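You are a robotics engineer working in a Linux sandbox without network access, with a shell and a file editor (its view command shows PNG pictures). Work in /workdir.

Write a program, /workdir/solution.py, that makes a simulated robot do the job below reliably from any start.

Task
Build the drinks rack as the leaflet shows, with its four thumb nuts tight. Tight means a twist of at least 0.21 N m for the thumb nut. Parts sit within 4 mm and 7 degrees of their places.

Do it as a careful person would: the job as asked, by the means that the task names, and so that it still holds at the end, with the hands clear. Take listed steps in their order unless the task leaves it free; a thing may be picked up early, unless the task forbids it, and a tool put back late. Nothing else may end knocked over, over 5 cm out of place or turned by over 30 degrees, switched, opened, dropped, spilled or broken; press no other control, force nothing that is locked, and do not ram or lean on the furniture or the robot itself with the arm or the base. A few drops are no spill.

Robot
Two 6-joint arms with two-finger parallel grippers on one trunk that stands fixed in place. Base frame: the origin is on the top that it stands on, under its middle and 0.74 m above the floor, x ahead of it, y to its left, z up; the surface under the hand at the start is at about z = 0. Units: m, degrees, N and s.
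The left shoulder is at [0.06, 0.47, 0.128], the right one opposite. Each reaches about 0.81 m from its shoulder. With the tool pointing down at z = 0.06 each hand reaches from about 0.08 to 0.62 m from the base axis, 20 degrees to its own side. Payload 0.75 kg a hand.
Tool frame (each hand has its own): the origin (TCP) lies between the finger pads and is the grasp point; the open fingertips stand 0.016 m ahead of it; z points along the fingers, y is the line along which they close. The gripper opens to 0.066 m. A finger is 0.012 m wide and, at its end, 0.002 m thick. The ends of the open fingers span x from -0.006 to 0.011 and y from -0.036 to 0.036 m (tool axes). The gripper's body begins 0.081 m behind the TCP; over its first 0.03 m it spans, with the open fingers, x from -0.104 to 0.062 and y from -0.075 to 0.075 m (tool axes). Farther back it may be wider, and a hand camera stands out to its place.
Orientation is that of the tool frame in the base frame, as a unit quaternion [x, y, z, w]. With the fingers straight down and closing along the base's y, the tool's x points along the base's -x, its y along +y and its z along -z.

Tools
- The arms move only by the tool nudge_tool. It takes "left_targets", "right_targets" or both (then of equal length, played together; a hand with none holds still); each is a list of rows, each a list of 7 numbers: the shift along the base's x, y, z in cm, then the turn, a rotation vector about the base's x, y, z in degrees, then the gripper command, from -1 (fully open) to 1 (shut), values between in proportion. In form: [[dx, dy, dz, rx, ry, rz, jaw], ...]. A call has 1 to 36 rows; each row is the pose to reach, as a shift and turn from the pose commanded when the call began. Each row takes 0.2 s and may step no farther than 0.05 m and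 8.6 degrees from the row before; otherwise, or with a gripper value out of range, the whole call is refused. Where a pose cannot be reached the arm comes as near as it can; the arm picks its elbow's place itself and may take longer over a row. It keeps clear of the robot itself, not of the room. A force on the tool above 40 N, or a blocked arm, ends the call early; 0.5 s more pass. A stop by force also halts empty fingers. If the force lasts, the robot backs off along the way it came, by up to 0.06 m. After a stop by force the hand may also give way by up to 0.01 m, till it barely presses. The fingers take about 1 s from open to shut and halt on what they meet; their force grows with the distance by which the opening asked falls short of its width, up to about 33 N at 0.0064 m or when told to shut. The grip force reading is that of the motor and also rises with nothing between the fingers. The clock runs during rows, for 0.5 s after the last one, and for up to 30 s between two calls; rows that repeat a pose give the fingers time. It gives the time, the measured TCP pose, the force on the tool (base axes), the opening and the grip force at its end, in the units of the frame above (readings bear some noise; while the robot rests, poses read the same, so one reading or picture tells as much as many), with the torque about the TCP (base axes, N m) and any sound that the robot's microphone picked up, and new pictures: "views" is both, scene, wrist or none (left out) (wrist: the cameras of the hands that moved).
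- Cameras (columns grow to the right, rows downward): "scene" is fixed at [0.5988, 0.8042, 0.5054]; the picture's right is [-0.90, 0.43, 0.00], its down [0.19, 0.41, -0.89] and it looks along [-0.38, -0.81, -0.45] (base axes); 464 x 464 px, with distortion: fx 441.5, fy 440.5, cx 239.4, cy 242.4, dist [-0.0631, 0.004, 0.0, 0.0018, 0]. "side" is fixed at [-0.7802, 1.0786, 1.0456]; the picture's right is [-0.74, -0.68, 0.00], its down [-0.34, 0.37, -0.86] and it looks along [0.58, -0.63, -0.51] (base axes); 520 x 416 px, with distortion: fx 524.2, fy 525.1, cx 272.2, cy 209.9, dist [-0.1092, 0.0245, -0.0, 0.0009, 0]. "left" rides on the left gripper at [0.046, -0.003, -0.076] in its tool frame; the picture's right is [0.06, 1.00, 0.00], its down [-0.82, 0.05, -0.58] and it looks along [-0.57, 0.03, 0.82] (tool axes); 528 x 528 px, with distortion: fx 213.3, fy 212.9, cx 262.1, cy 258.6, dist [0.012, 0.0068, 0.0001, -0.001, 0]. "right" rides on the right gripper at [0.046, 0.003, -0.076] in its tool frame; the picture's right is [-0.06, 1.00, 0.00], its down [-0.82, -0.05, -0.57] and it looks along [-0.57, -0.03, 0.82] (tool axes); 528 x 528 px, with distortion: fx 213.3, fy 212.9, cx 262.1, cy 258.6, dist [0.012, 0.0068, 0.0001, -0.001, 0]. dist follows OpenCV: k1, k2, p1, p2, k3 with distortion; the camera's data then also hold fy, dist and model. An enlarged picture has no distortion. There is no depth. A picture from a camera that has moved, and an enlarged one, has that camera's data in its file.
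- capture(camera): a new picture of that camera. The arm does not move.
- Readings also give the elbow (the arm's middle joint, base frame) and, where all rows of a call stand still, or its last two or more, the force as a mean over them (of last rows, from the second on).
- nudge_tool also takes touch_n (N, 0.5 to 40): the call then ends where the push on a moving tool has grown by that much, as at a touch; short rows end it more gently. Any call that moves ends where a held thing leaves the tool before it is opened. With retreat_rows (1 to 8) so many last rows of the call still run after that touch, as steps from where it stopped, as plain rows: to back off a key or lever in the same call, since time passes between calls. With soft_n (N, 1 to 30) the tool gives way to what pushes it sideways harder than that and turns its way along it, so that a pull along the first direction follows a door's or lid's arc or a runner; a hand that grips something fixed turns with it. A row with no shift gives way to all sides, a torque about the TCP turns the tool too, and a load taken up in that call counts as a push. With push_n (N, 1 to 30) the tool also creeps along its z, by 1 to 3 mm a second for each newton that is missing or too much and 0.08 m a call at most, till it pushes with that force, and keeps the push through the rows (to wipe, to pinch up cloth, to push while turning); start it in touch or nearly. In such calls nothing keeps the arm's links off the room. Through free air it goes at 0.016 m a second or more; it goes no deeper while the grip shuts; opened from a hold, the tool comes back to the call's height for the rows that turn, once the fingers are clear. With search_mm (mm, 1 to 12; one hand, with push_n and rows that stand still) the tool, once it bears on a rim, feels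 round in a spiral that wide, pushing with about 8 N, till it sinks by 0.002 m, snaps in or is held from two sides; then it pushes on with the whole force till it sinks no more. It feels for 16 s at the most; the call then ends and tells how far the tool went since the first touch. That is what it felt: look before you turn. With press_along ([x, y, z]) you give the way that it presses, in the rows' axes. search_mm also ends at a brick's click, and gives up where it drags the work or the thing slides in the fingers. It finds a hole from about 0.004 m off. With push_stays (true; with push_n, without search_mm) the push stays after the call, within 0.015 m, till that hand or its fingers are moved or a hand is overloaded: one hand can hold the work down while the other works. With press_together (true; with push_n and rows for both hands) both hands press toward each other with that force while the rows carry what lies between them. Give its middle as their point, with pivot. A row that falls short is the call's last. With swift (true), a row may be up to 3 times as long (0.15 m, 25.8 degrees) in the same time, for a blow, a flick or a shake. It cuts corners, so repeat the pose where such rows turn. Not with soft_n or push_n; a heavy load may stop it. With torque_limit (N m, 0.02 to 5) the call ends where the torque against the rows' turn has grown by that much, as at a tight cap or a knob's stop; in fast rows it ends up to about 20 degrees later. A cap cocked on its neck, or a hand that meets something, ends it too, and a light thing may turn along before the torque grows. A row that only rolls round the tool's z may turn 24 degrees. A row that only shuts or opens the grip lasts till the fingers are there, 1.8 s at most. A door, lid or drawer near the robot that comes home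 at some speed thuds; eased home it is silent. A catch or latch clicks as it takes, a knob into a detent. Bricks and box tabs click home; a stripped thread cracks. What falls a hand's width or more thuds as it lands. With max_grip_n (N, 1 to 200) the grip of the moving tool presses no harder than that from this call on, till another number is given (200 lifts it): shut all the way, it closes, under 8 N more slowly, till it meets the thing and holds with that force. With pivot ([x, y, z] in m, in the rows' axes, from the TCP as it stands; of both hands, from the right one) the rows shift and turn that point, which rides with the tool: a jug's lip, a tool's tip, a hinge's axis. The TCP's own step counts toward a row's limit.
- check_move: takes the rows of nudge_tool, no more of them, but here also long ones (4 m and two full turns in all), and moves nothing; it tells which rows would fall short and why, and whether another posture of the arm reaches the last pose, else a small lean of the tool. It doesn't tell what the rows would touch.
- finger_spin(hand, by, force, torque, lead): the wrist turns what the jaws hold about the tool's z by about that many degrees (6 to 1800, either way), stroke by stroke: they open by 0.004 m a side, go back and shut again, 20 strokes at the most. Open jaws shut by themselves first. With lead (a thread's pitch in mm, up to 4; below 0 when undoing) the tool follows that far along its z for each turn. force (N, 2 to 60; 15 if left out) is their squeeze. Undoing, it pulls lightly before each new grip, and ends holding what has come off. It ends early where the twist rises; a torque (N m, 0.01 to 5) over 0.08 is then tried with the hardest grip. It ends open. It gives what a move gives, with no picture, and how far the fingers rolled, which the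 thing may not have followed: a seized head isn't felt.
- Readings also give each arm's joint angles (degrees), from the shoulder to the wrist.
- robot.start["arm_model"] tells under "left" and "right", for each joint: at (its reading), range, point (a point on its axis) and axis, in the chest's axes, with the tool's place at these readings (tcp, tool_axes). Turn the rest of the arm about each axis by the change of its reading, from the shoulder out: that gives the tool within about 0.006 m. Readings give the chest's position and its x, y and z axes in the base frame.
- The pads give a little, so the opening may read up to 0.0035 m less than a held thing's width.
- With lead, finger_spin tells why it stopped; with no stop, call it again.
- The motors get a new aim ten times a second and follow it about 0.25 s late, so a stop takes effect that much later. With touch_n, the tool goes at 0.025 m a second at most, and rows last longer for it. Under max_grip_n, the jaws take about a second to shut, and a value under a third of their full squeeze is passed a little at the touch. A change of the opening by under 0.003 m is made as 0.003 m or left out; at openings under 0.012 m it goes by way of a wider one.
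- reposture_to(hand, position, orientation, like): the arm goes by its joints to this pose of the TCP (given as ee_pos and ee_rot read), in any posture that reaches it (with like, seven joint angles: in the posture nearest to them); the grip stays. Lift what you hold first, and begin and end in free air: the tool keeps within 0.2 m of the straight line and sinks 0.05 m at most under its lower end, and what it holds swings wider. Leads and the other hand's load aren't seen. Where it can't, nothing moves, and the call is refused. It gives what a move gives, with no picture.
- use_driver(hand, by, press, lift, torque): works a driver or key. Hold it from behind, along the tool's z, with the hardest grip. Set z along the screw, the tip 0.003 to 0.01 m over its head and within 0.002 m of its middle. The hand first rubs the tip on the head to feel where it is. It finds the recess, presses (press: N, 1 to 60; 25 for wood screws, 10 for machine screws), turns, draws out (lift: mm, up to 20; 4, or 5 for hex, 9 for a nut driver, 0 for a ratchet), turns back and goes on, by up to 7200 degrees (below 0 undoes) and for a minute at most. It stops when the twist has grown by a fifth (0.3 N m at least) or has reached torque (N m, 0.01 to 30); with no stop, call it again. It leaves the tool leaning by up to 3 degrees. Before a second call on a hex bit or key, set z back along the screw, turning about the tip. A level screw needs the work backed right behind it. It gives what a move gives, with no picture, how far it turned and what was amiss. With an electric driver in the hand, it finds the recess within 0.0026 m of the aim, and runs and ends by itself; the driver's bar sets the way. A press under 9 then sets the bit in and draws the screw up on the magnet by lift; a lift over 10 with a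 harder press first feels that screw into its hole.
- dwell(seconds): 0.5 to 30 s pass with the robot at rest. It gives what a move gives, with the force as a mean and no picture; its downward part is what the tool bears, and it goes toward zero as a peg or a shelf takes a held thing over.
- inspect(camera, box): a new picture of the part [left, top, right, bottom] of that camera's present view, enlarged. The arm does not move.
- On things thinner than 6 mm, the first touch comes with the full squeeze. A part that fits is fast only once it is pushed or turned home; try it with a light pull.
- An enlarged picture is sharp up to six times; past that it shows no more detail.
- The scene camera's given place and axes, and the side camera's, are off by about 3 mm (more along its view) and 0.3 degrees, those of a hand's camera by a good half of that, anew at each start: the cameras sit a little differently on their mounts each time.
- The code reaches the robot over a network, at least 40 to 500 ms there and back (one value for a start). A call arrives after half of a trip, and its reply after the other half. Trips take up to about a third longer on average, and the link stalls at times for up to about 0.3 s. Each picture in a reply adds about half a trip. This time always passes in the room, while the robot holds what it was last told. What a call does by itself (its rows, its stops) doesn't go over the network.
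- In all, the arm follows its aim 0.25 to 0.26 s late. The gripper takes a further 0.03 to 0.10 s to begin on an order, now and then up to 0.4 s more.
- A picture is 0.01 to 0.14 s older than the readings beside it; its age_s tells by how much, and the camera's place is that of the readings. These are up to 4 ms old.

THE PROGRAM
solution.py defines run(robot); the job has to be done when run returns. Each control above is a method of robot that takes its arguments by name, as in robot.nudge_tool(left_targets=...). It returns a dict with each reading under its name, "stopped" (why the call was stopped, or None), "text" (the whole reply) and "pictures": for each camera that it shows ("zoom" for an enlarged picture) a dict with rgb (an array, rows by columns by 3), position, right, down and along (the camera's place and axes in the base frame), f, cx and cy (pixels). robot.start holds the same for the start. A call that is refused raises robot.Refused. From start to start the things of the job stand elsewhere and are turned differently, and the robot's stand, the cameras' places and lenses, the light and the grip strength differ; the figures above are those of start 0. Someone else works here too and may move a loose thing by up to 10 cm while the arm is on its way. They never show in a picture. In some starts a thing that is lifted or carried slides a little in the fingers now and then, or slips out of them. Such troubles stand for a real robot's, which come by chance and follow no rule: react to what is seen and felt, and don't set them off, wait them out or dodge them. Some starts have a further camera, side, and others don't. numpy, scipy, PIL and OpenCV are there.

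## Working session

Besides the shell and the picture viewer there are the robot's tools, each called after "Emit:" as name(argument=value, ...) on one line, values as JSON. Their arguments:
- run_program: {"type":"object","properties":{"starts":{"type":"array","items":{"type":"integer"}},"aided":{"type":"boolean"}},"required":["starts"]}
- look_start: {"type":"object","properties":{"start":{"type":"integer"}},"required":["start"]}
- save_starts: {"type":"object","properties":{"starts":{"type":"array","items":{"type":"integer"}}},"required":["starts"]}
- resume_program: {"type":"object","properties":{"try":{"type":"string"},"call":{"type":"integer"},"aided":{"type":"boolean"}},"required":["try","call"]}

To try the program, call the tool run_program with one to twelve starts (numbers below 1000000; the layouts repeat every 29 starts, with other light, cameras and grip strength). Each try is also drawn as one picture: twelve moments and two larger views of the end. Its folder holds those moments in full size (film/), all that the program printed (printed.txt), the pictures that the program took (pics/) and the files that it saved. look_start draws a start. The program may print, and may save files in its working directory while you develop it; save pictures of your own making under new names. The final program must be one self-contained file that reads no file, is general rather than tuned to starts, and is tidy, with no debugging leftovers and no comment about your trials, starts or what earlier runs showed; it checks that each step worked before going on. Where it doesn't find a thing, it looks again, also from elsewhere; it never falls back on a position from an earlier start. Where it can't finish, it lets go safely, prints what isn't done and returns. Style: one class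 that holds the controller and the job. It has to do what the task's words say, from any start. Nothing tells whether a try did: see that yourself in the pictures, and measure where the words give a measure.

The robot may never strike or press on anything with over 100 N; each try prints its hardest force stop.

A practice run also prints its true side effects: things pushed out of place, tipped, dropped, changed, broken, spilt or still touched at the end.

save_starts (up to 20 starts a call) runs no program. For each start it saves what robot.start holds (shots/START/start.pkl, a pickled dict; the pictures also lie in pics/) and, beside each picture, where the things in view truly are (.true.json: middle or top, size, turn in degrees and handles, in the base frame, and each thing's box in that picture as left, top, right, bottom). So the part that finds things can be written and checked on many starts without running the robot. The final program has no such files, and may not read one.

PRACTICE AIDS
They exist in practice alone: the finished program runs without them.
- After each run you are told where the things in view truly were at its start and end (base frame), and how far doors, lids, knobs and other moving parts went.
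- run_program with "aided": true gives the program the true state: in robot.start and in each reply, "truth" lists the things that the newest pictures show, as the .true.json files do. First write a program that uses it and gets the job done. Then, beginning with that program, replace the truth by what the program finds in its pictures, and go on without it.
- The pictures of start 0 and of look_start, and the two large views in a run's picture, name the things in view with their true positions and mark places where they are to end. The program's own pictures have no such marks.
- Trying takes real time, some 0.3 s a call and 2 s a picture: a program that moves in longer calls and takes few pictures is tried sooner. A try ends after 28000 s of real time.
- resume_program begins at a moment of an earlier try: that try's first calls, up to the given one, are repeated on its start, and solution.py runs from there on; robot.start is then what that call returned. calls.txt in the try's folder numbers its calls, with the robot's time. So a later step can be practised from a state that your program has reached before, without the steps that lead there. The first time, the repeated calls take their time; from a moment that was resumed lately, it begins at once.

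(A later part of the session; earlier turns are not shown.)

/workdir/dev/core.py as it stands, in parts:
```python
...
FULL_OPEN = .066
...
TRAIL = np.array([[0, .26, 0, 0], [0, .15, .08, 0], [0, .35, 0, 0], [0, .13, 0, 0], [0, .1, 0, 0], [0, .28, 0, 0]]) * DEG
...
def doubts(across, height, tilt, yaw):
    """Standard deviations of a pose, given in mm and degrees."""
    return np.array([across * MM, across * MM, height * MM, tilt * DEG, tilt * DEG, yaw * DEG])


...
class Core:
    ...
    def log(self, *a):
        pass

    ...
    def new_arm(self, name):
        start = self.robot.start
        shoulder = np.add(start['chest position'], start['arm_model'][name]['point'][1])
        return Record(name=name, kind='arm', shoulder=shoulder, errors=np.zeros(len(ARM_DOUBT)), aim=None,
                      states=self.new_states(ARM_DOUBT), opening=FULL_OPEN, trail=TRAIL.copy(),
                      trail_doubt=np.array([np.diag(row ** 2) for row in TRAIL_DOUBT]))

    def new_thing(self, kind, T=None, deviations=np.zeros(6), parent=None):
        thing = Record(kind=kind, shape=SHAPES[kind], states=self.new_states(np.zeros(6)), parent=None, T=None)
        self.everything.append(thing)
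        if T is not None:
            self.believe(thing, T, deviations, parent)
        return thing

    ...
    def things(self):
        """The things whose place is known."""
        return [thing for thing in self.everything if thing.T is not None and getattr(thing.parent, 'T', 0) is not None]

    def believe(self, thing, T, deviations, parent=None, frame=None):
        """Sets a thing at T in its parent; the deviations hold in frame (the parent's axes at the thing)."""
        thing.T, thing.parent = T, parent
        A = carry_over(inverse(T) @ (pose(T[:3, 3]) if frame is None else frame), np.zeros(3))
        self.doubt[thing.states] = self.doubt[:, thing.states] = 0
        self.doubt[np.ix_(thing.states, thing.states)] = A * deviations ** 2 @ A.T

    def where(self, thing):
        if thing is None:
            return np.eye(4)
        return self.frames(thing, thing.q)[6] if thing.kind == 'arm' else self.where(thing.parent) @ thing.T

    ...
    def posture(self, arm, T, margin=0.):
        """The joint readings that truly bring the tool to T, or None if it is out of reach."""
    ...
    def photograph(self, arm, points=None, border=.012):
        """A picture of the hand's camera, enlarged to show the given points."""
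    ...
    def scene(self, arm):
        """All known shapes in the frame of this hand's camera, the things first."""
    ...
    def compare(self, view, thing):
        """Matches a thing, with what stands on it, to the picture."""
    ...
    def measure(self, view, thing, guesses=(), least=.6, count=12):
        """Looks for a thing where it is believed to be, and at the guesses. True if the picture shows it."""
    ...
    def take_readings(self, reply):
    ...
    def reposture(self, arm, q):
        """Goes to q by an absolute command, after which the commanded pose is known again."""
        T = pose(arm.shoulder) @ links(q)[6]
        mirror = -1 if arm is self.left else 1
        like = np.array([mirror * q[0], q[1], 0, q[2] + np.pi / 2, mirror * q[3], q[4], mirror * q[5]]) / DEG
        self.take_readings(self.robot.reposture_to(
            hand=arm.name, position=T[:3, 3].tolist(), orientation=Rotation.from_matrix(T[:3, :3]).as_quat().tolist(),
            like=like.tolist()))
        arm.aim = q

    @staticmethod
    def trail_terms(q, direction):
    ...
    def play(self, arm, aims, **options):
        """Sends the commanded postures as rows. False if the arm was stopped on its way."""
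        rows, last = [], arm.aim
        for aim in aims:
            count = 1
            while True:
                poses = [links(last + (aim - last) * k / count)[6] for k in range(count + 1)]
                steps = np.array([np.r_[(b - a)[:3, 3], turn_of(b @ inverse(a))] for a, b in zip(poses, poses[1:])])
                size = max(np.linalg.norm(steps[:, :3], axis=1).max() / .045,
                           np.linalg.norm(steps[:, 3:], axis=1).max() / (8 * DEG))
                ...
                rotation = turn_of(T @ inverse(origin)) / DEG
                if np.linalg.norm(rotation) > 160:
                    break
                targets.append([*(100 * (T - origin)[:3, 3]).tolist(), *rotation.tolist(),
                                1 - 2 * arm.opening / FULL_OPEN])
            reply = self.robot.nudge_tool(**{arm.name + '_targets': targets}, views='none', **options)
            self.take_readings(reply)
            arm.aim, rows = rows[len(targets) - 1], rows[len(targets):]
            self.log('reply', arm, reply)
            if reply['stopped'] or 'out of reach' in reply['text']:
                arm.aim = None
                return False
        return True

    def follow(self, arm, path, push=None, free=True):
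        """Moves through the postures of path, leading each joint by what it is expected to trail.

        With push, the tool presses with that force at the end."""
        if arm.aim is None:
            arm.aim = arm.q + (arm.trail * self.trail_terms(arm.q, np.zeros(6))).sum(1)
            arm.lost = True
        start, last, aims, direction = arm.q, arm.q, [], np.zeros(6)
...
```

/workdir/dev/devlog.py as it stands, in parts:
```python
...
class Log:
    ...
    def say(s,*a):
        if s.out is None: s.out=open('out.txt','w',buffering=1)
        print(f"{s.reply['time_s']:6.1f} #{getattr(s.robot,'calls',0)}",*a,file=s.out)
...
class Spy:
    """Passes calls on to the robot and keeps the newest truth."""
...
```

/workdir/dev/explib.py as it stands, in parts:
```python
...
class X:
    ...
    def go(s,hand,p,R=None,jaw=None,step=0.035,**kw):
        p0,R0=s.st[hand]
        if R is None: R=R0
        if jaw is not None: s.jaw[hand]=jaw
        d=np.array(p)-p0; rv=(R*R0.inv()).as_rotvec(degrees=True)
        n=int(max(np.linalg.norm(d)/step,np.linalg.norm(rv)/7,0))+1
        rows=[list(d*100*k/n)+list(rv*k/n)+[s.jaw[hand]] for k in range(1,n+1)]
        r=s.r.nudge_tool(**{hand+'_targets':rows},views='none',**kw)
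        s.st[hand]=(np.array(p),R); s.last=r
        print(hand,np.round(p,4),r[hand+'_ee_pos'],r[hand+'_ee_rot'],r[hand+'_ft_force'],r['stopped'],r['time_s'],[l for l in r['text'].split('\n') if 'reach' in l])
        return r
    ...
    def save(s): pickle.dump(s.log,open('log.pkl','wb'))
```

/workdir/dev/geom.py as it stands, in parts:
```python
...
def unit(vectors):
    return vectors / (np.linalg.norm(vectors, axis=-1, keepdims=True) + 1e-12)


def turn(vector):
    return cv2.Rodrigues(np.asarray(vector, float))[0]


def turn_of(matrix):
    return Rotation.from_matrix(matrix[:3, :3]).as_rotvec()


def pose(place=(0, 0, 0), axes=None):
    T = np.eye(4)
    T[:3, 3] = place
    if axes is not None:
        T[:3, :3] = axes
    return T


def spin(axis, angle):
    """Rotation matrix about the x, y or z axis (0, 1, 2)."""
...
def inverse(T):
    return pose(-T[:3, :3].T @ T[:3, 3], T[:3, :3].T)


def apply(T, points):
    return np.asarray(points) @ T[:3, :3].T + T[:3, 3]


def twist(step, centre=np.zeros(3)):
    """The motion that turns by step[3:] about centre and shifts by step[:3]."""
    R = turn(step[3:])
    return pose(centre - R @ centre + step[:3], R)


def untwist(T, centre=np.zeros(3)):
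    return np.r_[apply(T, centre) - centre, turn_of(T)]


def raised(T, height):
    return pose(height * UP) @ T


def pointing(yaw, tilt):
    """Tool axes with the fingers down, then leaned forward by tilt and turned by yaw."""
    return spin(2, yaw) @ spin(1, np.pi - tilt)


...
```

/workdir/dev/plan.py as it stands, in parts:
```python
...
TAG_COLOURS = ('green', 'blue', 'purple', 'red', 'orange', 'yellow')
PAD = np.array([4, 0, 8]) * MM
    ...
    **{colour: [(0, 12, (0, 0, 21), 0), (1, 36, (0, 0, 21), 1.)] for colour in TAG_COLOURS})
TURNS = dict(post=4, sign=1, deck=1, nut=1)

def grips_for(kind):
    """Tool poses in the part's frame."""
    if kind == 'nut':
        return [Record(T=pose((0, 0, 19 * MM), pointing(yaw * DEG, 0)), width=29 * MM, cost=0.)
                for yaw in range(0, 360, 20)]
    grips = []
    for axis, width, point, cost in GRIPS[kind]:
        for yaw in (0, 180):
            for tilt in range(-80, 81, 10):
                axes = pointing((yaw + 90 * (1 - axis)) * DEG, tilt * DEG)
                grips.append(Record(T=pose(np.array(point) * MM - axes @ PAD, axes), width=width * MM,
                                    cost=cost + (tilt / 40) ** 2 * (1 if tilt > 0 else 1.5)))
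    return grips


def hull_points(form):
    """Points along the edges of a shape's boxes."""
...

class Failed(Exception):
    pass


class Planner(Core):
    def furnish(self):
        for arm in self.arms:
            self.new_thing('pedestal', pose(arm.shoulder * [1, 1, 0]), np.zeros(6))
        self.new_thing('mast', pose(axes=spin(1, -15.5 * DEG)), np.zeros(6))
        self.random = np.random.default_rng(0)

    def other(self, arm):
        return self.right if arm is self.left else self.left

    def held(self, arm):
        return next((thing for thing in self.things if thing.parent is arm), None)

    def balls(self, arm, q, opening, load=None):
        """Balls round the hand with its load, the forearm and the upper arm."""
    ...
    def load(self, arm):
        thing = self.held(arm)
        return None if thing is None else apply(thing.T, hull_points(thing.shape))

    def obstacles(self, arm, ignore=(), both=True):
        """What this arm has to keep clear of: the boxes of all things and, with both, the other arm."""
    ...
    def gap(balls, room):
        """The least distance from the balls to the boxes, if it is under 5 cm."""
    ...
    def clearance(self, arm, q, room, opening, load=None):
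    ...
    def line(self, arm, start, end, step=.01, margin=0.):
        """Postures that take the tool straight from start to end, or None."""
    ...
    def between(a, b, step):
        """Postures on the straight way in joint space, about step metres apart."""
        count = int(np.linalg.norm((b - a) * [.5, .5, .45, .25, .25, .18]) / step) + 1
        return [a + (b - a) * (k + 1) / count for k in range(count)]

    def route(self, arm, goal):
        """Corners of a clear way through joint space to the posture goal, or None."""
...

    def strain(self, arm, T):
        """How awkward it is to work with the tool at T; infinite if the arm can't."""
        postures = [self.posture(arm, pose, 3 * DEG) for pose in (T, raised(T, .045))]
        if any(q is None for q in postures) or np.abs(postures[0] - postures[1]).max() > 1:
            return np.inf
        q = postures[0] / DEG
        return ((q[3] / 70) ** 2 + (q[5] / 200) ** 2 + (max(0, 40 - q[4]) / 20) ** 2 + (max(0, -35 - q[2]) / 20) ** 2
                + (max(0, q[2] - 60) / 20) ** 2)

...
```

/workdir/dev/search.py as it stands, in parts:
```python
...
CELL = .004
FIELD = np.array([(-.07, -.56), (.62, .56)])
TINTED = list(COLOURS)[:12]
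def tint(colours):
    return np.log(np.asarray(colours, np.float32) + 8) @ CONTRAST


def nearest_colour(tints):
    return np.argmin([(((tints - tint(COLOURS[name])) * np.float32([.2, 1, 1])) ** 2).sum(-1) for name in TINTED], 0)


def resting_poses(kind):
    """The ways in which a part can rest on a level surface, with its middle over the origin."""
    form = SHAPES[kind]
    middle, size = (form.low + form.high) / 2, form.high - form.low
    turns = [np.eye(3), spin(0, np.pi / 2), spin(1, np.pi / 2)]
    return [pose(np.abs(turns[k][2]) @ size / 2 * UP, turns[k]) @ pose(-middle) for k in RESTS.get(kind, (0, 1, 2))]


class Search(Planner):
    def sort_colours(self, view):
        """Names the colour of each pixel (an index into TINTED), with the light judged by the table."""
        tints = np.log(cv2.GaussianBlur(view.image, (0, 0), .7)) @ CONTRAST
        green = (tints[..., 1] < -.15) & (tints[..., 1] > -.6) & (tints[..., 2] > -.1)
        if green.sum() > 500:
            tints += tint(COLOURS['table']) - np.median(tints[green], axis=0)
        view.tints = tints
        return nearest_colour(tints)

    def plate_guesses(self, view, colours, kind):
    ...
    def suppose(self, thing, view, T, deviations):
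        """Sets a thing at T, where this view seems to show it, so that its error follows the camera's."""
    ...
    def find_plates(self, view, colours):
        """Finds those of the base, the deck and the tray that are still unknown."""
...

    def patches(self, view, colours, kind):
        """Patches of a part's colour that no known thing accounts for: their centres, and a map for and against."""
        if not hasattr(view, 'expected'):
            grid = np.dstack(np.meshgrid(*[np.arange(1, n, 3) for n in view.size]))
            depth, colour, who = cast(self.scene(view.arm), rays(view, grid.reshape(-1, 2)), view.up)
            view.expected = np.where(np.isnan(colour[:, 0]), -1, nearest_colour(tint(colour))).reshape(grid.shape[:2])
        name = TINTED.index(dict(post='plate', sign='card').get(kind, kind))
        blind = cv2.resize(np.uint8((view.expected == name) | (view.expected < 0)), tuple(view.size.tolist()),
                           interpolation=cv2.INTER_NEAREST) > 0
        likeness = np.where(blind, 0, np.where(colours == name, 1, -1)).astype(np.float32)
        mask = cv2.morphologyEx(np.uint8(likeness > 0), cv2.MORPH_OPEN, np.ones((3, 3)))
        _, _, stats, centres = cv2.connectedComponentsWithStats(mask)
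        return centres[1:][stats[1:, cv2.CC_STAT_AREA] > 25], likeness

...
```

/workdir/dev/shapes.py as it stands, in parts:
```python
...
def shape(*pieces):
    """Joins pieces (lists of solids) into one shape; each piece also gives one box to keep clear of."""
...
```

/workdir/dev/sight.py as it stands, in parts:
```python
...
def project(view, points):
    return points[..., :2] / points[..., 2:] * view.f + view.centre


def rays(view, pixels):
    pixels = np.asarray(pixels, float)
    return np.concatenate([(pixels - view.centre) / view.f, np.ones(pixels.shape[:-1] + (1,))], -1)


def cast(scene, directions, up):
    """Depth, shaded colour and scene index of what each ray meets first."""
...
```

```bash
cd /workdir/dev; python3 - <<'E'
s=open('core.py').read()
s=s.replace('''            self.log('reply', arm, reply)
            if reply['stopped'] or 'out of reach' in reply['text']:
                arm.aim = None
                return False
        return True
''','''            self.log('reply', arm, reply)
            stopped = reply['stopped'] or 'out of reach' in reply['text']
            if stopped:
                arm.aim = None
                self.take_readings(self.robot.dwell(seconds=1))
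            thing = self.held(arm)
            if thing is not None and not self.holds(arm):
                self.lose(thing)
                raise RuntimeError(f'the {thing.kind} slipped out of the fingers')
            if stopped:
                return False
        return True
''')
s=s.replace('''    def where(self, thing):''','''    def lose(self, thing):
        thing.last, thing.T, thing.parent = self.where(thing)[:3, 3], None, None

    def held(self, arm):
        return next((thing for thing in self.things if thing.parent is arm), None)

    @staticmethod
    def holds(arm):
        return max(arm.grip.width - 4.5 * MM, MM) < arm.width < arm.grip.width + 3 * MM

    def where(self, thing):''')
s=s.replace("parent=None, T=None)\n        self.everything","parent=None, T=None,\n                       last=None, done=False)\n        self.everything")
s=s.replace("opening=FULL_OPEN, trail=TRAIL.copy(),","opening=FULL_OPEN, lost=True, light=0., trail=TRAIL.copy(),")
s=s.replace("        arm.aim = q\n\n    @static","        arm.aim, arm.lost = q, False\n\n    @static")
open('core.py','w').write(s)

s=open('plan.py').read()
s=s.replace('''    def held(self, arm):
        return next((thing for thing in self.things if thing.parent is arm), None)

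''','')
s=s.replace('''class Failed(Exception):
    pass


''','')
s=s.replace("TURNS = dict(post=4, sign=1, deck=1, nut=1)","""TURNS = dict(post=4, sign=1, deck=1, nut=6)
DEPTH = dict(divider=.012, sign=.012, post=.028, deck=.016, nut=.013, **{colour: .008 for colour in TAG_COLOURS})""")
s=s.replace('''        return [Record(T=pose((0, 0, 19 * MM), pointing(yaw * DEG, 0)), width=29 * MM, cost=0.)
                for yaw in range(0, 360, 20)]
''','''        axes = [(pointing(yaw * DEG, tilt * DEG), tilt) for yaw in range(0, 360, 20) for tilt in (0, 20, 35)]
        return [Record(T=pose(.011 * UP - R @ PAD * [0, 0, 1], R) if tilt == 0 else pose(.011 * UP - R @ PAD, R),
                       width=29 * MM, cost=tilt / 30, tilt=tilt) for R, tilt in axes]
''')
s=s.replace("width=width * MM,\n                                    cost","width=width * MM, tilt=tilt,\n                                    cost")
s=s.replace('''        self.random = np.random.default_rng(0)
''','''        self.random = np.random.default_rng(0)
        self.grips = {kind: grips_for(kind) for kind in DEPTH}
''')
a=s.index("    def strain(self"); 
s=s[:a]+'''    def eased(self, arm, T, most=25):
        """T, leaned away from the shoulder as far as it takes to reach it; None if that is more than most."""
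        axis = unit(np.cross(T[:3, 3] - arm.shoulder, UP))
        for lean in range(0, most + 1):
            leaned = pose(T[:3, 3], turn(axis * lean * DEG) @ T[:3, :3])
            if self.posture(arm, leaned, 2 * DEG) is not None:
                return leaned
        return None

    def strain(self, arm, T, kind):
        """How awkward it is to set a part in, or take it out, with the tool at T; infinite if the arm can't."""
        q = self.posture(arm, T, 3 * DEG)
        if q is None:
            return np.inf
        above = self.eased(arm, raised(T, DEPTH[kind] + .004), 3) if kind == 'nut' else raised(T, DEPTH[kind] + .03)
        higher = None if above is None else self.posture(arm, above, 2 * DEG)
        if higher is None or np.abs(q - higher).max() > 1:
            return np.inf
        q = q / DEG
        return ((q[3] / 70) ** 2 + (q[5] / 200) ** 2 + (max(0, 40 - q[4]) / 20) ** 2 + (max(0, -35 - q[2]) / 20) ** 2
                + (max(0, q[2] - 60) / 20) ** 2)

    def fits(self, arm, T, grip, room):
        """The widest of the usual openings with which the hand is clear at T and on its way out, or None."""
        poses = [self.eased(arm, P) for P in (T, raised(T, .04), T @ pose((0, 0, -.03)))]
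        if all(P is not None for P in poses):
            for spare in (.018, .010):
                opening = min(grip.width + spare, FULL_OPEN)
                if all(self.clearance(arm, self.posture(arm, P), room, opening) > 0 for P in poses):
                    return opening
        return None

    def options(self, thing, places):
        """The arms and grips that reach a thing at any of the places, the easiest first."""
        found = [Record(arm=arm, grip=grip, place=T, cost=grip.cost + self.strain(arm, T @ grip.T, thing.kind))
                 for grip in self.grips[thing.kind] for T in places if (T @ grip.T)[2, 2] < -.3 for arm in self.arms]
        return sorted((option for option in found if np.isfinite(option.cost)), key=lambda option: option.cost)

    def plan(self, thing, goals):
        """An arm, a grip and the pose to take the thing to: one of the goals, or else a halt on the way."""
        rooms = {arm.name: self.obstacles(arm, [thing], both=False) for arm in self.arms}
        checked = {}

        def clear(option, place):
            key = (id(option.arm), id(option.grip), place.tobytes())
            if key not in checked:
                checked[key] = self.fits(option.arm, place @ option.grip.T, option.grip, rooms[option.arm.name])
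            return checked[key] is not None

        here = self.where(thing)
        takes, puts = self.options(thing, [here]), self.options(thing, goals)
        puts = [put for put in puts if thing.kind != 'nut' or put.grip.tilt == 0]
        pairs = sorted(((take, put) for take in takes for put in puts if take.arm is put.arm and take.grip is put.grip),
                       key=lambda pair: pair[0].cost + pair[1].cost)
        best = next((Record(arm=put.arm, grip=put.grip, place=put.place, cost=take.cost + put.cost, halt=False)
                     for take, put in pairs if clear(take, here) and clear(put, put.place)), None)
        if best is not None and best.cost < 9:
            return best
        takes = list(islice((take for take in takes if clear(take, here)), 12))
        puts = list(islice((put for put in puts if clear(put, put.place)), 12))
        for halt in islice(self.halts(thing), 150 if takes and puts else 0):
            legs = []
            for choices in (takes, puts):
                ranked = sorted(((option.cost + self.strain(option.arm, halt @ option.grip.T, thing.kind), option)
                                 for option in choices), key=lambda entry: entry[0])
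                legs.append([entry for entry in ranked if np.isfinite(entry[0])])
            if all(legs) and (best is None or 6 + legs[0][0][0] + legs[1][0][0] < best.cost - .2):
                legs = [next((entry for entry in leg if clear(entry[1], halt)), None) for leg in legs]
                if all(legs) and (best is None or 6 + legs[0][0] + legs[1][0] < best.cost):
                    take = legs[0][1]
                    best = Record(arm=take.arm, grip=take.grip, place=halt, cost=6 + legs[0][0] + legs[1][0], halt=True)
        return best

    def halts(self, thing):
        """Free poses on the table where a thing can be stood up, those between the arms first."""
        if thing.kind in ('divider', 'sign'):
            return
        room, points = self.obstacles(self.left, [thing], both=False), hull_points(thing.shape)
        for field in ('centres', 'axes', 'halves'):
            setattr(room, field, getattr(room, field)[1:])
        spots = [(x, y, 0) for x in np.arange(.08, .5, .03) for y in np.arange(-.42, .43, .03)]
        for spot in sorted(spots, key=lambda spot: np.hypot(spot[0] - .15, 2 * spot[1])):
            for yaw in range(0, 360, 90 if thing.kind == 'nut' else 30):
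                T = pose(spot, spin(2, yaw * DEG))
                if self.gap(np.c_[apply(T, points), np.zeros(len(points))], room) > .025:
                    yield T
'''
open('plan.py','w').write(s)

s=open('search.py').read()
s=s.replace("FIELD = np.array([(-.07, -.56), (.62, .56)])","FIELD = np.array([(-.07, -.58), (.68, .58)])")
s=s.replace('''        if green.sum() > 500:
            tints += tint(COLOURS['table']) - np.median(tints[green], axis=0)
        view.tints = tints
        return nearest_colour(tints)
''','''        if view.f < 1.1 * view.arm.lens.f and green.sum() > 5000:
            view.arm.light = tint(COLOURS['table']) - np.median(tints[green], axis=0)
        return nearest_colour(tints + view.arm.light)
''')
a=s.index("    def patches(self")
s=s[:a]+'''    def expected(self, view):
        """For every third pixel, the colour (-1 if unsure) and the index of the thing that should show there."""
        grid = np.dstack(np.meshgrid(*[np.arange(1, n, 3) for n in view.size]))
        _, colour, who = cast(self.scene(view.arm), rays(view, grid.reshape(-1, 2)), view.up)
        names = np.where(np.isnan(colour[:, 0]), -1, nearest_colour(tint(colour)))
        return names.reshape(grid.shape[:2]), who.reshape(grid.shape[:2])

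    def part_guesses(self, view, colours, expected, kind):
        """For each patch of a part's colour that nothing accounts for: the resting poses that cover it best."""
        form, camera = SHAPES[kind], self.camera(view.arm)
        name = TINTED.index(dict(post='plate', sign='card').get(kind, kind))
        blind = cv2.resize(np.uint8((expected == name) | (expected < 0)), tuple(view.size.tolist()),
                           interpolation=cv2.INTER_NEAREST) > 0
        likeness = np.where(blind, 0, np.where(colours == name, 1, -1)).astype(np.float32)
        mask = cv2.morphologyEx(np.uint8(likeness > 0), cv2.MORPH_OPEN, np.ones((3, 3)))
        _, _, stats, centres = cv2.connectedComponentsWithStats(mask)
        eye, cell, found = camera[:3, 3], np.linalg.norm(form.high - form.low) / 40, []
        for ray, area in zip(rays(view, centres[1:]) @ camera[:3, :3].T, stats[1:, cv2.CC_STAT_AREA]):
            spot = eye - ray * (eye[2] - .01) / min(ray[2], -1e-3)
            if (unit(ray)[2] > -.55 or (spot[:2] < FIELD[0]).any() or (spot[:2] > FIELD[1]).any()
                    or area * (eye[2] / ray[2] / view.f) ** 2 < 1.5e-4):
                continue
            guesses = []
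            for rest in resting_poses(kind):
                height = apply(rest, (form.low + form.high) / 2)[2]
                spot = eye + ray * (height - eye[2]) / ray[2]
                x, y = np.meshgrid(*[at + np.arange(-60, 61) * cell for at in spot[:2]])
                pixels = project(view, apply(inverse(camera), np.dstack([x, y, 0 * x + height]))).astype(np.float32)
                above = cv2.remap(likeness, pixels[..., 0], pixels[..., 1], cv2.INTER_LINEAR)
                turned = []
                for yaw in np.arange(0, 1 if kind == 'nut' else 180, 10) * DEG:
                    T = pose(spot * [1, 1, 0], spin(2, yaw)) @ rest
                    corners = apply(T, form.corners) - eye
                    corners = (eye + corners * (height - eye[2]) / corners[:, 2:] - spot)[:, :2] / cell + 45
                    inside = cv2.fillConvexPoly(np.zeros((91, 91), np.float32),
                                                cv2.convexHull(np.int32(corners * 16)), 1, cv2.LINE_8, 4)
                    rim = cv2.dilate(inside, np.ones((7, 7))) - inside
                    score = cv2.matchTemplate(above, inside / inside.sum() - rim / (rim.sum() + 1), cv2.TM_CCORR) / 2
                    row, column = np.unravel_index(score.argmax(), score.shape)
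                    turned.append((score.max(), pose(((column - 15) * cell, (row - 15) * cell, 0)) @ T))
                guesses += sorted(turned, key=lambda guess: -guess[0])[:2]
            guesses.sort(key=lambda guess: -guess[0])
            if guesses[0][0] > .35:
                found.append([guess for guess in guesses if guess[0] > guesses[0][0] - .15])
        return sorted(found, key=lambda guesses: -guesses[0][0])

    def in_the_open(self, thing):
        """Whether a thing's middle lies outside all other things."""
        room = self.obstacles(self.left, [thing], both=False)
        return self.gap(np.r_[self.corners(thing).mean(0), 0][None], room) > 0

    def corners(self, thing):
        return apply(self.where(thing), thing.shape.corners)

    def find_part(self, arm, thing, T):
        """Takes an enlarged look at what may be the thing at T, and keeps the resting pose that matches best."""
        self.believe(thing, T, doubts(3, .3, .5, 5))
        shown = self.in_the_open(thing) and self.seen(arm, self.camera(arm), thing) > .3
        corners, thing.T = self.corners(thing), None
        if not shown:
            return
        view = self.photograph(arm, corners, .025)
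        fits = []
        for guesses in self.part_guesses(view, self.sort_colours(view), self.expected(view)[0], thing.kind)[:1]:
            for cover, T in guesses:
                self.suppose(thing, view, T, doubts(2, .3, .5, 6))
                fit = self.compare(view, thing)
                fit.good = fit.score > .62 and fit.count > 25 and cover > .45 and self.in_the_open(thing)
                self.log('measure', view, thing, fit)
                self.log('    cover', round(float(cover), 2), T[2, 2].round(), T[:3, 3] * 1000)
                fits += [(fit.score + cover + .08 * T[2, 2], T)] * int(fit.good)
        thing.T = None
        if fits:
            self.suppose(thing, view, max(fits, key=lambda entry: entry[0])[1], doubts(2, .3, .5, 6))
            self.measure(view, thing)
            self.log('FOUND', thing.kind, thing.T[:3, 3] * 1000, thing.T[2, 2].round())
            self.log('check', thing)

    def seen(self, arm, camera, target):
        """The share of a thing, or of some points, that a camera at this pose has in sight."""
        points = target if isinstance(target, np.ndarray) else apply(self.where(target), hull_points(target.shape))
        points = apply(inverse(camera), points)
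        pixels = project(arm.lens, points) / arm.lens.size
        shapes = [(t.shape, inverse(camera) @ self.where(t)) for t in self.things if t is not target]
        depth = cast(shapes, points / points[:, 2:], UP)[0]
        framed = (pixels > .02).all(1) & (pixels[:, 0] < .98) & (pixels[:, 1] < .9) & (
            (pixels[:, 1] < .42) | (np.abs(pixels[:, 0] - .5) < .13))
        return np.mean(framed & (points[:, 2] > .02) & (depth > points[:, 2] - .004))

    def look_round(self, arm):
        """Takes a wide picture, drops what has gone from its place and looks for all that is missing."""
        view = self.photograph(arm)
        plates = (self.base, self.deck, self.tray)
        for thing in plates:
            if thing.T is not None and thing.parent is None:
                self.measure(view, thing, count=100)
        colours = self.sort_colours(view)
        if all(thing.T is not None for thing in (self.base, self.tray)):
            who, bare = self.expected(view)[1], colours[1::3, 1::3] == TINTED.index('table')
            for k, thing in enumerate(self.things):
                loose = thing.kind in DEPTH and thing.parent is None
                if loose and (who == k).sum() > 25 and bare[who == k].mean() > (.2 if thing is self.deck else .7):
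                    self.log('GONE', thing.kind, bare[who == k].mean())
                    self.lose(thing)
        self.find_plates(view, colours)
        if any(thing.T is None for thing in plates):
            return
        if self.leaflet.T is None:
            self.find_leaflet(view)
        for kind in {thing.kind: 0 for thing in self.everything if thing.T is None and thing.kind in DEPTH}:
            for guesses in self.part_guesses(view, colours, self.expected(view)[0], kind)[:5]:
                for thing in [t for t in self.everything if t.T is None and t.kind == kind][:1]:
                    self.find_part(arm, thing, guesses[0][1])

    def find_leaflet(self, view):
        """The leaflet leans somewhere behind the base."""
        guesses = [self.base.T @ pose((x, 0, 0), spin(1, 30 * DEG)) for x in np.arange(.125, .3, .03)]
        self.suppose(self.leaflet, view, guesses[2], doubts(8, .5, .5, 2))
        if not self.measure(view, self.leaflet, guesses[:2] + guesses[3:], least=.65, count=50):
            self.leaflet.T = None
'''
open('search.py','w').write(s)
E
cat > skills.py <<'E'
from search import *
U = np.array([1000] * 3 + [1 / DEG] * 3)

IN_HAND = np.array([3 * MM, .5 * MM, 4 * MM, 1 * DEG, 5 * DEG, 1.5 * DEG])
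# Tool poses from which the left hand (and, mirrored, the right) looks over the table: place, yaw and tilt.
LOOKOUTS = (((.34, .38, .32), 0, 0), ((.29, .14, .30), -30, 5), ((.36, .12, .26), -90, 10), ((.20, .10, .30), -70, 0),
            ((.24, .24, .30), -160, -5), ((.22, .28, .32), 0, -10), ((.44, .30, .27), -10, 5), ((.34, .44, .30), 70, 0))
SIGHT = spin(1, -14 * DEG)[:, 2]
TIGHT = .3


class Skills(Search):
    def travel(self, arm, q):
        """Takes the arm to the posture q through free air."""
        if arm.lost or arm.aim is None:
            self.reposture(arm, arm.q)
        corners = None if q is None else self.route(arm, q)
        if corners is None:
            raise RuntimeError('there is no clear way')
        path, step = [arm.q], .04 if self.held(arm) is None else .028
        for corner in corners:
            path += self.between(path[-1], corner, step)
        if not self.follow(arm, path[1:-1] + [q + share * (path[-2] - q) for share in (.4, .12, 0)]):
            raise RuntimeError('the arm was stopped on its way')

    def park(self, arm):
        q = self.posture(arm, pose(arm.shoulder + (.24, -.03 * np.sign(arm.shoulder[1]), .19), pointing(0, 0)))
        if np.abs(q - arm.q).max() > .1:
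            self.travel(arm, q)

    def glide(self, arm, T, step=.008, **options):
        """Takes the tool straight to T, or leaned as little as it takes to get there."""
        T = self.eased(arm, T)
        path = None if T is None else self.line(arm, self.where(arm), T, step)
        if path is None:
            raise RuntimeError('a place is out of reach')
        return self.follow(arm, path, **options)

    def miss(self, arm, T, point):
        """How far a point (in the tool's frame) and the tool's axes are from where they are with the tool at T."""
        now = self.where(arm)
        return np.r_[apply(now, point) - apply(T, point), turn_of(now @ inverse(T))]

    def settle(self, arm, T, point, within=.7 * MM, turned=.8 * DEG, tries=4):
        for _ in range(tries):
            self.glide(arm, T)
            miss = self.miss(arm, T, point)
            self.log('  settle', miss * U)
            if np.linalg.norm(miss[:3] * [1, 1, .5]) < within and np.linalg.norm(miss[3:]) < turned:
                break

    def set_fingers(self, arm, opening):
        arm.opening = float(np.clip(opening, 0, FULL_OPEN))
        self.follow(arm, [arm.q] * 6, free=False)

    # ------------------------------------------------------------ looking

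    def go_and_see(self, arm, target, distance, tilts=(0, 20, 40)):
        """Takes a free hand to where its camera has the best sight of a thing or of some points."""
        centre = (target if isinstance(target, np.ndarray) else self.corners(target)).mean(0)
        room, choices = self.obstacles(arm), []
        for yaw, tilt, away in product(range(0, 360, 30), tilts, (distance, distance * 1.25)):
            axes = pointing(yaw * DEG, tilt * DEG)
            T = pose(centre - axes @ (away * SIGHT + arm.mount[:3, 3]), axes)
            q = self.posture(arm, T, 3 * DEG)
            if q is not None and self.clearance(arm, q, room, FULL_OPEN) > .02:
                choices.append((self.seen(arm, self.camera(arm, T), target) - away - .02 * np.abs(q - arm.q).sum(), q))
        if choices:
            arm.opening = FULL_OPEN
            self.travel(arm, max(choices, key=lambda choice: choice[0])[1])
        return bool(choices)

    def nearest_arm(self, point):
        return self.left if point[1] > 0 else self.right

    def survey(self, wanted, thorough=False):
        """Looks from one place after another, until the wanted things are known."""
        def found():
            return all(thing.T is not None for thing in wanted)

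        for thing, distance in product(wanted, (.24, .34)):
            if thing.T is None and thing.last is not None:
                arm = self.nearest_arm(thing.last)
                ring = np.array([thing.last * [1, 1, 0] + spin(2, a) @ (.07, 0, .01) for a in np.arange(8) * np.pi / 4])
                self.park(self.other(arm))
                if self.go_and_see(arm, ring, distance):
                    self.look_round(arm)
        for jitter, arm in product((0, 1), self.arms):
            side = np.sign(arm.shoulder[1])
            for k, (place, yaw, tilt) in enumerate(LOOKOUTS):
                if found() and not (thorough and not jitter and k < 5):
                    break
                T = pose(np.multiply(place, (1, side, 1)), pointing((side * yaw + 35 * jitter) * DEG, tilt * DEG))
                q = self.posture(arm, T)
                self.park(self.other(arm))
                if q is not None and self.clearance(arm, q, self.obstacles(arm), FULL_OPEN) > .015:
                    arm.opening = FULL_OPEN
                    self.travel(arm, q)
                    self.look_round(arm)
        if not found():
            raise RuntimeError('not found: ' + ', '.join(thing.kind for thing in wanted if thing.T is None))

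    def gauge(self, arm, thing):
        """Measures how a thing sits in the fingers, where it may have slid down."""
        self.believe(thing, thing.T, IN_HAND, arm, pose(PAD))
        down = -self.where(arm)[2, :3] * [1, 0, 1]
        slid = [pose(down * length) @ thing.T for length in ((.007, .014, .021) if thing.kind not in ('nut', 'deck') else ())]
        good = self.measure(self.photograph(arm, self.corners(thing), .02), thing, slid)
        self.log('check', thing)
        self.log('  in hand', good, untwist(thing.T @ arm.grip.T, PAD) * U)
        return good

    # ------------------------------------------------------------ handling

    def locate(self, arm, thing):
        """Measures a thing that is about to be taken; drops it from what is known if it isn't there."""
        view = self.photograph(arm, self.corners(thing), .03)
        if thing.parent is not None:
            self.measure(view, thing.parent, count=40)
        if not self.measure(view, thing):
            self.lose(thing)
            raise RuntimeError(f'the {thing.kind} is not where it was')
        self.log('check', thing)

    def pick(self, arm, thing, grip):
        T, room = self.where(thing) @ grip.T, self.obstacles(arm, both=False)
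        arm.opening, arm.grip = FULL_OPEN, grip
        for back in ((-15, 0, -70), (0, 0, -70), (15, 0, -60), (0, 0, -45), (0, 0, -30)):
            above = self.eased(arm, T @ pose(np.array(back) * MM))
            q = None if above is None else self.posture(arm, above)
            if q is not None and self.clearance(arm, q, room, FULL_OPEN) > 4 * MM:
                break
        self.travel(arm, q)
        self.believe(thing, thing.T, doubts(2.5, .2, .3, 4) if thing.parent is None else doubts(.6, .2, .5, .5),
                     thing.parent)
        self.locate(arm, thing)
        T = self.where(thing) @ grip.T
        arm.opening = self.fits(arm, T, grip, self.obstacles(arm, [thing], both=False)) or grip.width + .01
        self.settle(arm, T @ pose((0, 0, -.025)), PAD, within=2 * MM, turned=2 * DEG, tries=2)
        self.settle(arm, T, PAD, within=1 * MM, tries=3)
        self.set_fingers(arm, 0)
        self.log('  gripped', arm.width, arm.squeeze, self.miss(arm, T, PAD) * U)
        if not self.holds(arm):
            raise RuntimeError(f'the fingers missed the {thing.kind}')
        off = untwist(inverse(self.where(arm)) @ T, PAD) * [1, 0, 1, 0, 1, 0]
        thing.origin = thing.parent, thing.T
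        self.believe(thing, twist(off, PAD) @ inverse(grip.T), IN_HAND / 3, arm, pose(PAD))
        self.glide(arm, raised(T, DEPTH[thing.kind]), .006, free=False)
        self.glide(arm, raised(T, DEPTH[thing.kind] + .025), .012)
        self.gauge(arm, thing)

    def let_go(self, arm, thing, parent, slot):
        self.believe(thing, slot, doubts(1, 1, 1.5, 1.5), parent)
        self.set_fingers(arm, arm.grip.width + .012)
        self.glide(arm, self.where(arm) @ pose((0, 0, -.03)), free=False)
        self.glide(arm, self.where(arm) @ pose((0, 0, -.035)), .015, free=False)

    def put(self, arm, thing, parent, slot):
        depth = DEPTH[thing.kind]

        def tool(height):
            return raised(self.where(parent) @ slot, height) @ inverse(thing.T)

        def short():
            return self.miss(arm, tool(0), thing.T[:3, 3])[2]

        hover = self.eased(arm, tool(depth + .028))
        self.travel(arm, None if hover is None else self.posture(arm, hover))
        for attempt in range(4):
            if parent is not None:
                near = apply(self.where(parent) @ slot, np.array(list(product((-.07, .07), (-.07, .07), (0,)))))
                self.measure(self.photograph(arm, near), parent, count=40)
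            self.gauge(arm, thing)
            if thing is self.deck and parent is not None:
                self.observe(self.other(arm), thing)
            fine = (.3 if thing is self.deck else 1) * DEG
            self.settle(arm, tool(depth + .004), thing.T[:3, 3], turned=fine, tries=1 if parent is None else 4)
            if thing is self.deck and parent is not None:
                self.observe(self.other(arm), thing)
                self.settle(arm, tool(depth + .003), thing.T[:3, 3], turned=fine)
            if thing.kind == 'nut' and parent is not None:
                return self.screw(arm, thing, tool)
            self.glide(arm, tool(max(depth - .007, 0)), .004, free=False)
            self.log('  entered', self.miss(arm, tool(0), thing.T[:3, 3]) * U, self.reply[arm.name + '_ft_force'])
            if short() < depth - .003:
                self.glide(arm, tool(0), .005, push=-4 * UP)
                self.log('  seated', self.miss(arm, tool(0), thing.T[:3, 3]) * U, self.reply[arm.name + '_ft_force'])
                if short() < .002:
                    break
            self.gauge(arm, thing)
            if short() < .003:
                break
            self.glide(arm, tool(depth + .02), free=False)
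        else:
            raise RuntimeError(f'the {thing.kind} does not go in')
        self.let_go(arm, thing, parent, slot)
        good = self.measure(self.photograph(arm, self.corners(thing), .02), thing)
        self.log('check', thing)
        self.log('  placed', good, untwist(inverse(slot) @ thing.T) * U)

    def observe(self, arm, thing):
        """The free hand's camera measures the held deck against the rack."""
        studs = apply(self.where(self.base), np.array([(*at, z) for at in CORNERS for z in (60, 175)]) * MM)
        if self.seen(arm, self.camera(arm), studs) < .5:
            self.go_and_see(arm, studs, .3, (20, 35, 50, 65))
        view = self.photograph(arm, np.r_[studs, self.corners(self.base)])
        self.measure(view, self.base, count=100)
        for post in self.things:
            if post.kind == 'post':
                self.measure(view, post)
        self.measure(view, thing, count=100)
        self.log('check', thing)

    def screw(self, arm, thing, tool):
        raise NotImplementedError
E
cat > job.py <<'E'
from skills import *


class Job(Skills):
    def __init__(self, robot):
        super().__init__(robot)
        self.furnish()
        self.base, self.deck, self.tray, self.leaflet = map(self.new_thing, ('base', 'deck', 'tray', 'leaflet'))
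        for kind, places in (('divider', TRAY_DIVIDERS), ('post', TRAY_POSTS), ('sign', [(0, 0)])):
            for at in places:
                self.new_thing(kind, pose(np.r_[at, 8] * MM), doubts(.5, .1, .3, .5), self.tray)
        for kind in TAG_COLOURS + ('nut',) * 4:
            self.new_thing(kind)
        base, deck = self.base, self.deck
        steps = ([(kind, base, (*at, FLOOR)) for kind, at in zip(TAG_COLOURS[:3], TAG_SLOTS)]
                 + [('divider', base, (*at, FLOOR)) for at in DIVIDER_SLOTS]
                 + [('post', base, (*at, FLOOR)) for at in CORNERS]
                 + [('deck', base, (0, 0, 153))]
                 + [('nut', deck, (*at, FLOOR)) for at in CORNERS]
                 + [('sign', deck, (*SIGN_SLOT, FLOOR))]
                 + [('divider', deck, (*at, FLOOR)) for at in DIVIDER_SLOTS]
                 + [(kind, deck, (*at, FLOOR)) for kind, at in zip(TAG_COLOURS[3:], TAG_SLOTS)])
        self.steps = [Record(kind=kind, parent=parent, slot=pose(np.array(at) * MM), thing=None)
                      for kind, parent, at in steps]

    def take_stock(self):
        clutter = self.new_thing('clutter', np.eye(4))
        self.survey([self.base, self.deck, self.tray], thorough=True)
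        self.everything = [thing for thing in self.everything if thing is not clutter]
        self.survey(self.everything)

    def goals(self, step):
        turns = TURNS.get(step.kind, 2)
        return [self.where(step.parent) @ step.slot @ pose(axes=spin(2, 2 * np.pi * k / turns)) for k in range(turns)]

    def move(self, thing, plan, parent):
        self.log('PLAN', thing.kind, plan.arm.name, 'tilt', plan.grip.tilt, plan.grip.width, round(plan.cost, 1), plan.halt, thing.T[:3, 3] * 1000, plan.place[:3, 3] * 1000)
        slot = inverse(self.where(parent)) @ plan.place
        self.park(self.other(plan.arm))
        self.pick(plan.arm, thing, plan.grip)
        self.put(plan.arm, thing, parent, slot)

    def carry_out(self, step):
        spare = [thing for thing in self.everything if thing.kind == step.kind and not thing.done]
        self.survey(spare)
        plans = [(self.plan(thing, self.goals(step)), thing) for thing in spare]
        plans = [(plan, thing) for plan, thing in plans if plan is not None]
        if not plans:
            raise RuntimeError(f'the {step.kind} is out of reach')
        plan, thing = min(plans, key=lambda entry: entry[0].cost)
        self.move(thing, plan, None if plan.halt else step.parent)
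        if not plan.halt:
            thing.done, step.thing = True, thing
E
cat > /workdir/solution.py <<'E'
import sys,os; os.environ['OMP_NUM_THREADS']='1'; sys.path.insert(0,'/workdir/dev')
from devlog import *
from job import *
import traceback
class X(Log,Job):
    watch=0; keep_fits=0
def run(robot):
    s=X(Spy(robot))
    try:
        s.take_stock(); s.save()
        for k,step in enumerate(s.steps[:10]):
            for _ in range(3):
                if step.thing is None: s.carry_out(step)
            s.save()
    except Exception: s.say(traceback.format_exc()); s.save()
E
cat >> devlog.py <<'E'
def _save(s):
    n=s.robot.calls+getattr(s,'offset',0); s.say('SAVED',n)
    pickle.dump({k:v for k,v in vars(s).items() if k not in('robot','out','grips')}|{'reply':{k:v for k,v in s.reply.items() if k!='pictures'}},open(f'state{n}.pkl','wb'))
def _load(s,path):
    vars(s).update(pickle.load(open(path,'rb'))); s.offset=int(path.split('state')[-1][:-4])
    for t in s.everything: t.shape=SHAPES[t.kind]
Log.save=_save; Log.load=_load
E
python3 -c "import job"
```

```text
(no output)
```

Emit:
run_program(starts=[0,3,7,9], aided=true)

```text
start 0: the program ran to its end; ended at 1 s after 1 calls; force stops 0; side effects: none; picture: runs/017_start0/film.png
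truly, at the start (base frame, m): upper deck middle [0.365, 0.23, 0.015], turned 0.0 degrees; rack post middle [0.495, -0.303, 0.091], turned -90.0 degrees; bay divider middle [0.295, -0.312, 0.033], turned -90.0 degrees; rack post middle [0.495, -0.361, 0.091], turned -90.0 degrees; bay divider middle [0.295, -0.364, 0.033], turned -90.0 degrees; rack post middle [0.495, -0.419, 0.091], turned -90.0 degrees; bay divider middle [0.295, -0.416, 0.033], turned -90.0 degrees; rack post middle [0.495, -0.477, 0.091], turned -90.0 degrees; bay divider middle [0.295, -0.468, 0.033], turned -90.0 degrees; red bay tag middle [0.126, -0.125, 0.015], turned 159.0 degrees; orange bay tag middle [0.482, -0.112, 0.015], turned -145.0 degrees; yellow bay tag middle [0.227, -0.018, 0.015], turned 105.0 degrees; green bay tag middle [0.064, 0.087, 0.015], turned 23.0 degrees; blue bay tag middle [0.51, -0.172, 0.015], turned -69.0 degrees; purple bay tag middle [0.119, -0.259, 0.015], turned 146.0 degrees; drinks sign middle [0.405, -0.39, 0.038], turned -90.0 degrees
truly, at the end (base frame, m): upper deck middle [0.365, 0.23, 0.015], turned 0.0 degrees; rack post middle [0.495, -0.303, 0.091], turned -90.0 degrees; bay divider middle [0.295, -0.312, 0.033], turned -90.0 degrees; rack post middle [0.495, -0.361, 0.091], turned -90.0 degrees; bay divider middle [0.295, -0.364, 0.033], turned -90.0 degrees; rack post middle [0.495, -0.419, 0.091], turned -90.0 degrees; bay divider middle [0.295, -0.416, 0.033], turned -90.0 degrees; rack post middle [0.495, -0.477, 0.091], turned -90.0 degrees; bay divider middle [0.295, -0.468, 0.033], turned -90.0 degrees; red bay tag middle [0.126, -0.125, 0.015], turned 159.0 degrees; orange bay tag middle [0.482, -0.112, 0.015], turned -145.0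 degrees; yellow bay tag middle [0.227, -0.018, 0.015], turned 105.0 degrees; green bay tag middle [0.064, 0.087, 0.015], turned 23.0 degrees; blue bay tag middle [0.51, -0.172, 0.015], turned -69.0 degrees; purple bay tag middle [0.119, -0.259, 0.015], turned 146.0 degrees; drinks sign middle [0.405, -0.39, 0.038], turned -90.0 degrees

start 3: the program ran to its end; ended at 1 s after 1 calls; force stops 0; side effects: none; picture: runs/017_start3/film.png
truly, at the start (base frame, m): upper deck middle [0.304, 0.227, 0.015], turned -4.0 degrees; rack post middle [0.445, -0.303, 0.091], turned -90.0 degrees; bay divider middle [0.245, -0.312, 0.033], turned -90.0 degrees; rack post middle [0.445, -0.361, 0.091], turned -90.0 degrees; bay divider middle [0.245, -0.364, 0.033], turned -90.0 degrees; rack post middle [0.445, -0.419, 0.091], turned -90.0 degrees; bay divider middle [0.245, -0.416, 0.033], turned -90.0 degrees; rack post middle [0.445, -0.477, 0.091], turned -90.0 degrees; bay divider middle [0.245, -0.468, 0.033], turned -90.0 degrees; red bay tag middle [0.447, -0.065, 0.015], turned 143.0 degrees; orange bay tag middle [0.137, -0.15, 0.015], turned -175.0 degrees; yellow bay tag middle [0.322, 0.353, 0.015], turned -46.0 degrees; green bay tag middle [0.141, 0.044, 0.015], turned -127.0 degrees; blue bay tag middle [0.431, -0.173, 0.015], turned -177.0 degrees; purple bay tag middle [0.114, -0.203, 0.015], turned -31.0 degrees; drinks sign middle [0.355, -0.39, 0.038], turned -90.0 degrees
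truly, at the end (base frame, m): upper deck middle [0.304, 0.227, 0.015], turned -4.0 degrees; rack post middle [0.445, -0.303, 0.091], turned -90.0 degrees; bay divider middle [0.245, -0.312, 0.033], turned -90.0 degrees; rack post middle [0.445, -0.361, 0.091], turned -90.0 degrees; bay divider middle [0.245, -0.364, 0.033], turned -90.0 degrees; rack post middle [0.445, -0.419, 0.091], turned -90.0 degrees; bay divider middle [0.245, -0.416, 0.033], turned -90.0 degrees; rack post middle [0.445, -0.477, 0.091], turned -90.0 degrees; bay divider middle [0.245, -0.468, 0.033], turned -90.0 degrees; red bay tag middle [0.447, -0.065, 0.015], turned 143.0 degrees; orange bay tag middle [0.137, -0.15, 0.015], turned -175.0 degrees; yellow bay tag middle [0.322, 0.353, 0.015], turned -46.0 degrees; green bay tag middle [0.141, 0.044, 0.015], turned -127.0 degrees; blue bay tag middle [0.431, -0.173, 0.015], turned -177.0 degrees; purple bay tag middle [0.114, -0.203, 0.015], turned -31.0 degrees; drinks sign middle [0.355, -0.39, 0.038], turned -90.0 degrees

start 7: the program ran to its end; ended at 1 s after 1 calls; force stops 0; side effects: none; picture: runs/017_start7/film.png
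truly, at the start (base frame, m): upper deck middle [0.409, 0.297, 0.015], turned -1.0 degrees; rack post middle [0.495, -0.253, 0.091], turned -90.0 degrees; bay divider middle [0.295, -0.262, 0.033], turned -90.0 degrees; rack post middle [0.495, -0.311, 0.091], turned -90.0 degrees; bay divider middle [0.295, -0.314, 0.033], turned -90.0 degrees; rack post middle [0.495, -0.369, 0.091], turned -90.0 degrees; bay divider middle [0.295, -0.366, 0.033], turned -90.0 degrees; rack post middle [0.495, -0.427, 0.091], turned -90.0 degrees; bay divider middle [0.295, -0.418, 0.033], turned -90.0 degrees; red bay tag middle [0.242, 0.032, 0.015], turned 108.0 degrees; orange bay tag middle [0.193, 0.094, 0.015], turned -21.0 degrees; yellow bay tag middle [0.327, -0.206, 0.015], turned 152.0 degrees; green bay tag middle [0.16, 0.287, 0.015], turned 147.0 degrees; blue bay tag middle [0.178, -0.176, 0.015], turned -40.0 degrees; purple bay tag middle [0.119, -0.327, 0.015], turned 87.0 degrees; drinks sign middle [0.405, -0.34, 0.038], turned -90.0 degrees
truly, at the end (base frame, m): upper deck middle [0.409, 0.297, 0.015], turned -1.0 degrees; rack post middle [0.495, -0.253, 0.091], turned -90.0 degrees; bay divider middle [0.295, -0.262, 0.033], turned -90.0 degrees; rack post middle [0.495, -0.311, 0.091], turned -90.0 degrees; bay divider middle [0.295, -0.314, 0.033], turned -90.0 degrees; rack post middle [0.495, -0.369, 0.091], turned -90.0 degrees; bay divider middle [0.295, -0.366, 0.033], turned -90.0 degrees; rack post middle [0.495, -0.427, 0.091], turned -90.0 degrees; bay divider middle [0.295, -0.418, 0.033], turned -90.0 degrees; red bay tag middle [0.242, 0.032, 0.015], turned 108.0 degrees; orange bay tag middle [0.193, 0.094, 0.015], turned -21.0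 degrees; yellow bay tag middle [0.327, -0.206, 0.015], turned 152.0 degrees; green bay tag middle [0.16, 0.287, 0.015], turned 147.0 degrees; blue bay tag middle [0.178, -0.176, 0.015], turned -40.0 degrees; purple bay tag middle [0.119, -0.327, 0.015], turned 87.0 degrees; drinks sign middle [0.405, -0.34, 0.038], turned -90.0 degrees

start 9: the program ran to its end; ended at 1 s after 1 calls; force stops 0; side effects: none; picture: runs/017_start9/film.png
truly, at the start (base frame, m): upper deck middle [0.365, 0.28, 0.015], turned 0.0 degrees; rack post middle [0.495, -0.253, 0.091], turned -90.0 degrees; bay divider middle [0.295, -0.262, 0.033], turned -90.0 degrees; rack post middle [0.495, -0.311, 0.091], turned -90.0 degrees; bay divider middle [0.295, -0.314, 0.033], turned -90.0 degrees; rack post middle [0.495, -0.369, 0.091], turned -90.0 degrees; bay divider middle [0.295, -0.366, 0.033], turned -90.0 degrees; rack post middle [0.495, -0.427, 0.091], turned -90.0 degrees; bay divider middle [0.295, -0.418, 0.033], turned -90.0 degrees; red bay tag middle [0.143, -0.034, 0.015], turned -9.0 degrees; orange bay tag middle [0.482, 0.064, 0.015], turned -86.0 degrees; yellow bay tag middle [0.244, 0.066, 0.015], turned -88.0 degrees; green bay tag middle [0.371, 0.5, 0.015], turned -166.0 degrees; blue bay tag middle [0.505, -0.076, 0.015], turned 164.0 degrees; purple bay tag middle [0.113, -0.293, 0.015], turned 117.0 degrees; drinks sign middle [0.405, -0.34, 0.038], turned -90.0 degrees
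truly, at the end (base frame, m): upper deck middle [0.365, 0.28, 0.015], turned 0.0 degrees; rack post middle [0.495, -0.253, 0.091], turned -90.0 degrees; bay divider middle [0.295, -0.262, 0.033], turned -90.0 degrees; rack post middle [0.495, -0.311, 0.091], turned -90.0 degrees; bay divider middle [0.295, -0.314, 0.033], turned -90.0 degrees; rack post middle [0.495, -0.369, 0.091], turned -90.0 degrees; bay divider middle [0.295, -0.366, 0.033], turned -90.0 degrees; rack post middle [0.495, -0.427, 0.091], turned -90.0 degrees; bay divider middle [0.295, -0.418, 0.033], turned -90.0 degrees; red bay tag middle [0.143, -0.034, 0.015], turned -9.0 degrees; orange bay tag middle [0.482, 0.064, 0.015], turned -86.0 degrees; yellow bay tag middle [0.244, 0.066, 0.015], turned -88.0 degrees; green bay tag middle [0.371, 0.5, 0.015], turned -166.0 degrees; blue bay tag middle [0.505, -0.076, 0.015], turned 164.0 degrees; purple bay tag middle [0.113, -0.293, 0.015], turned 117.0 degrees; drinks sign middle [0.405, -0.34, 0.038], turned -90.0 degrees
```

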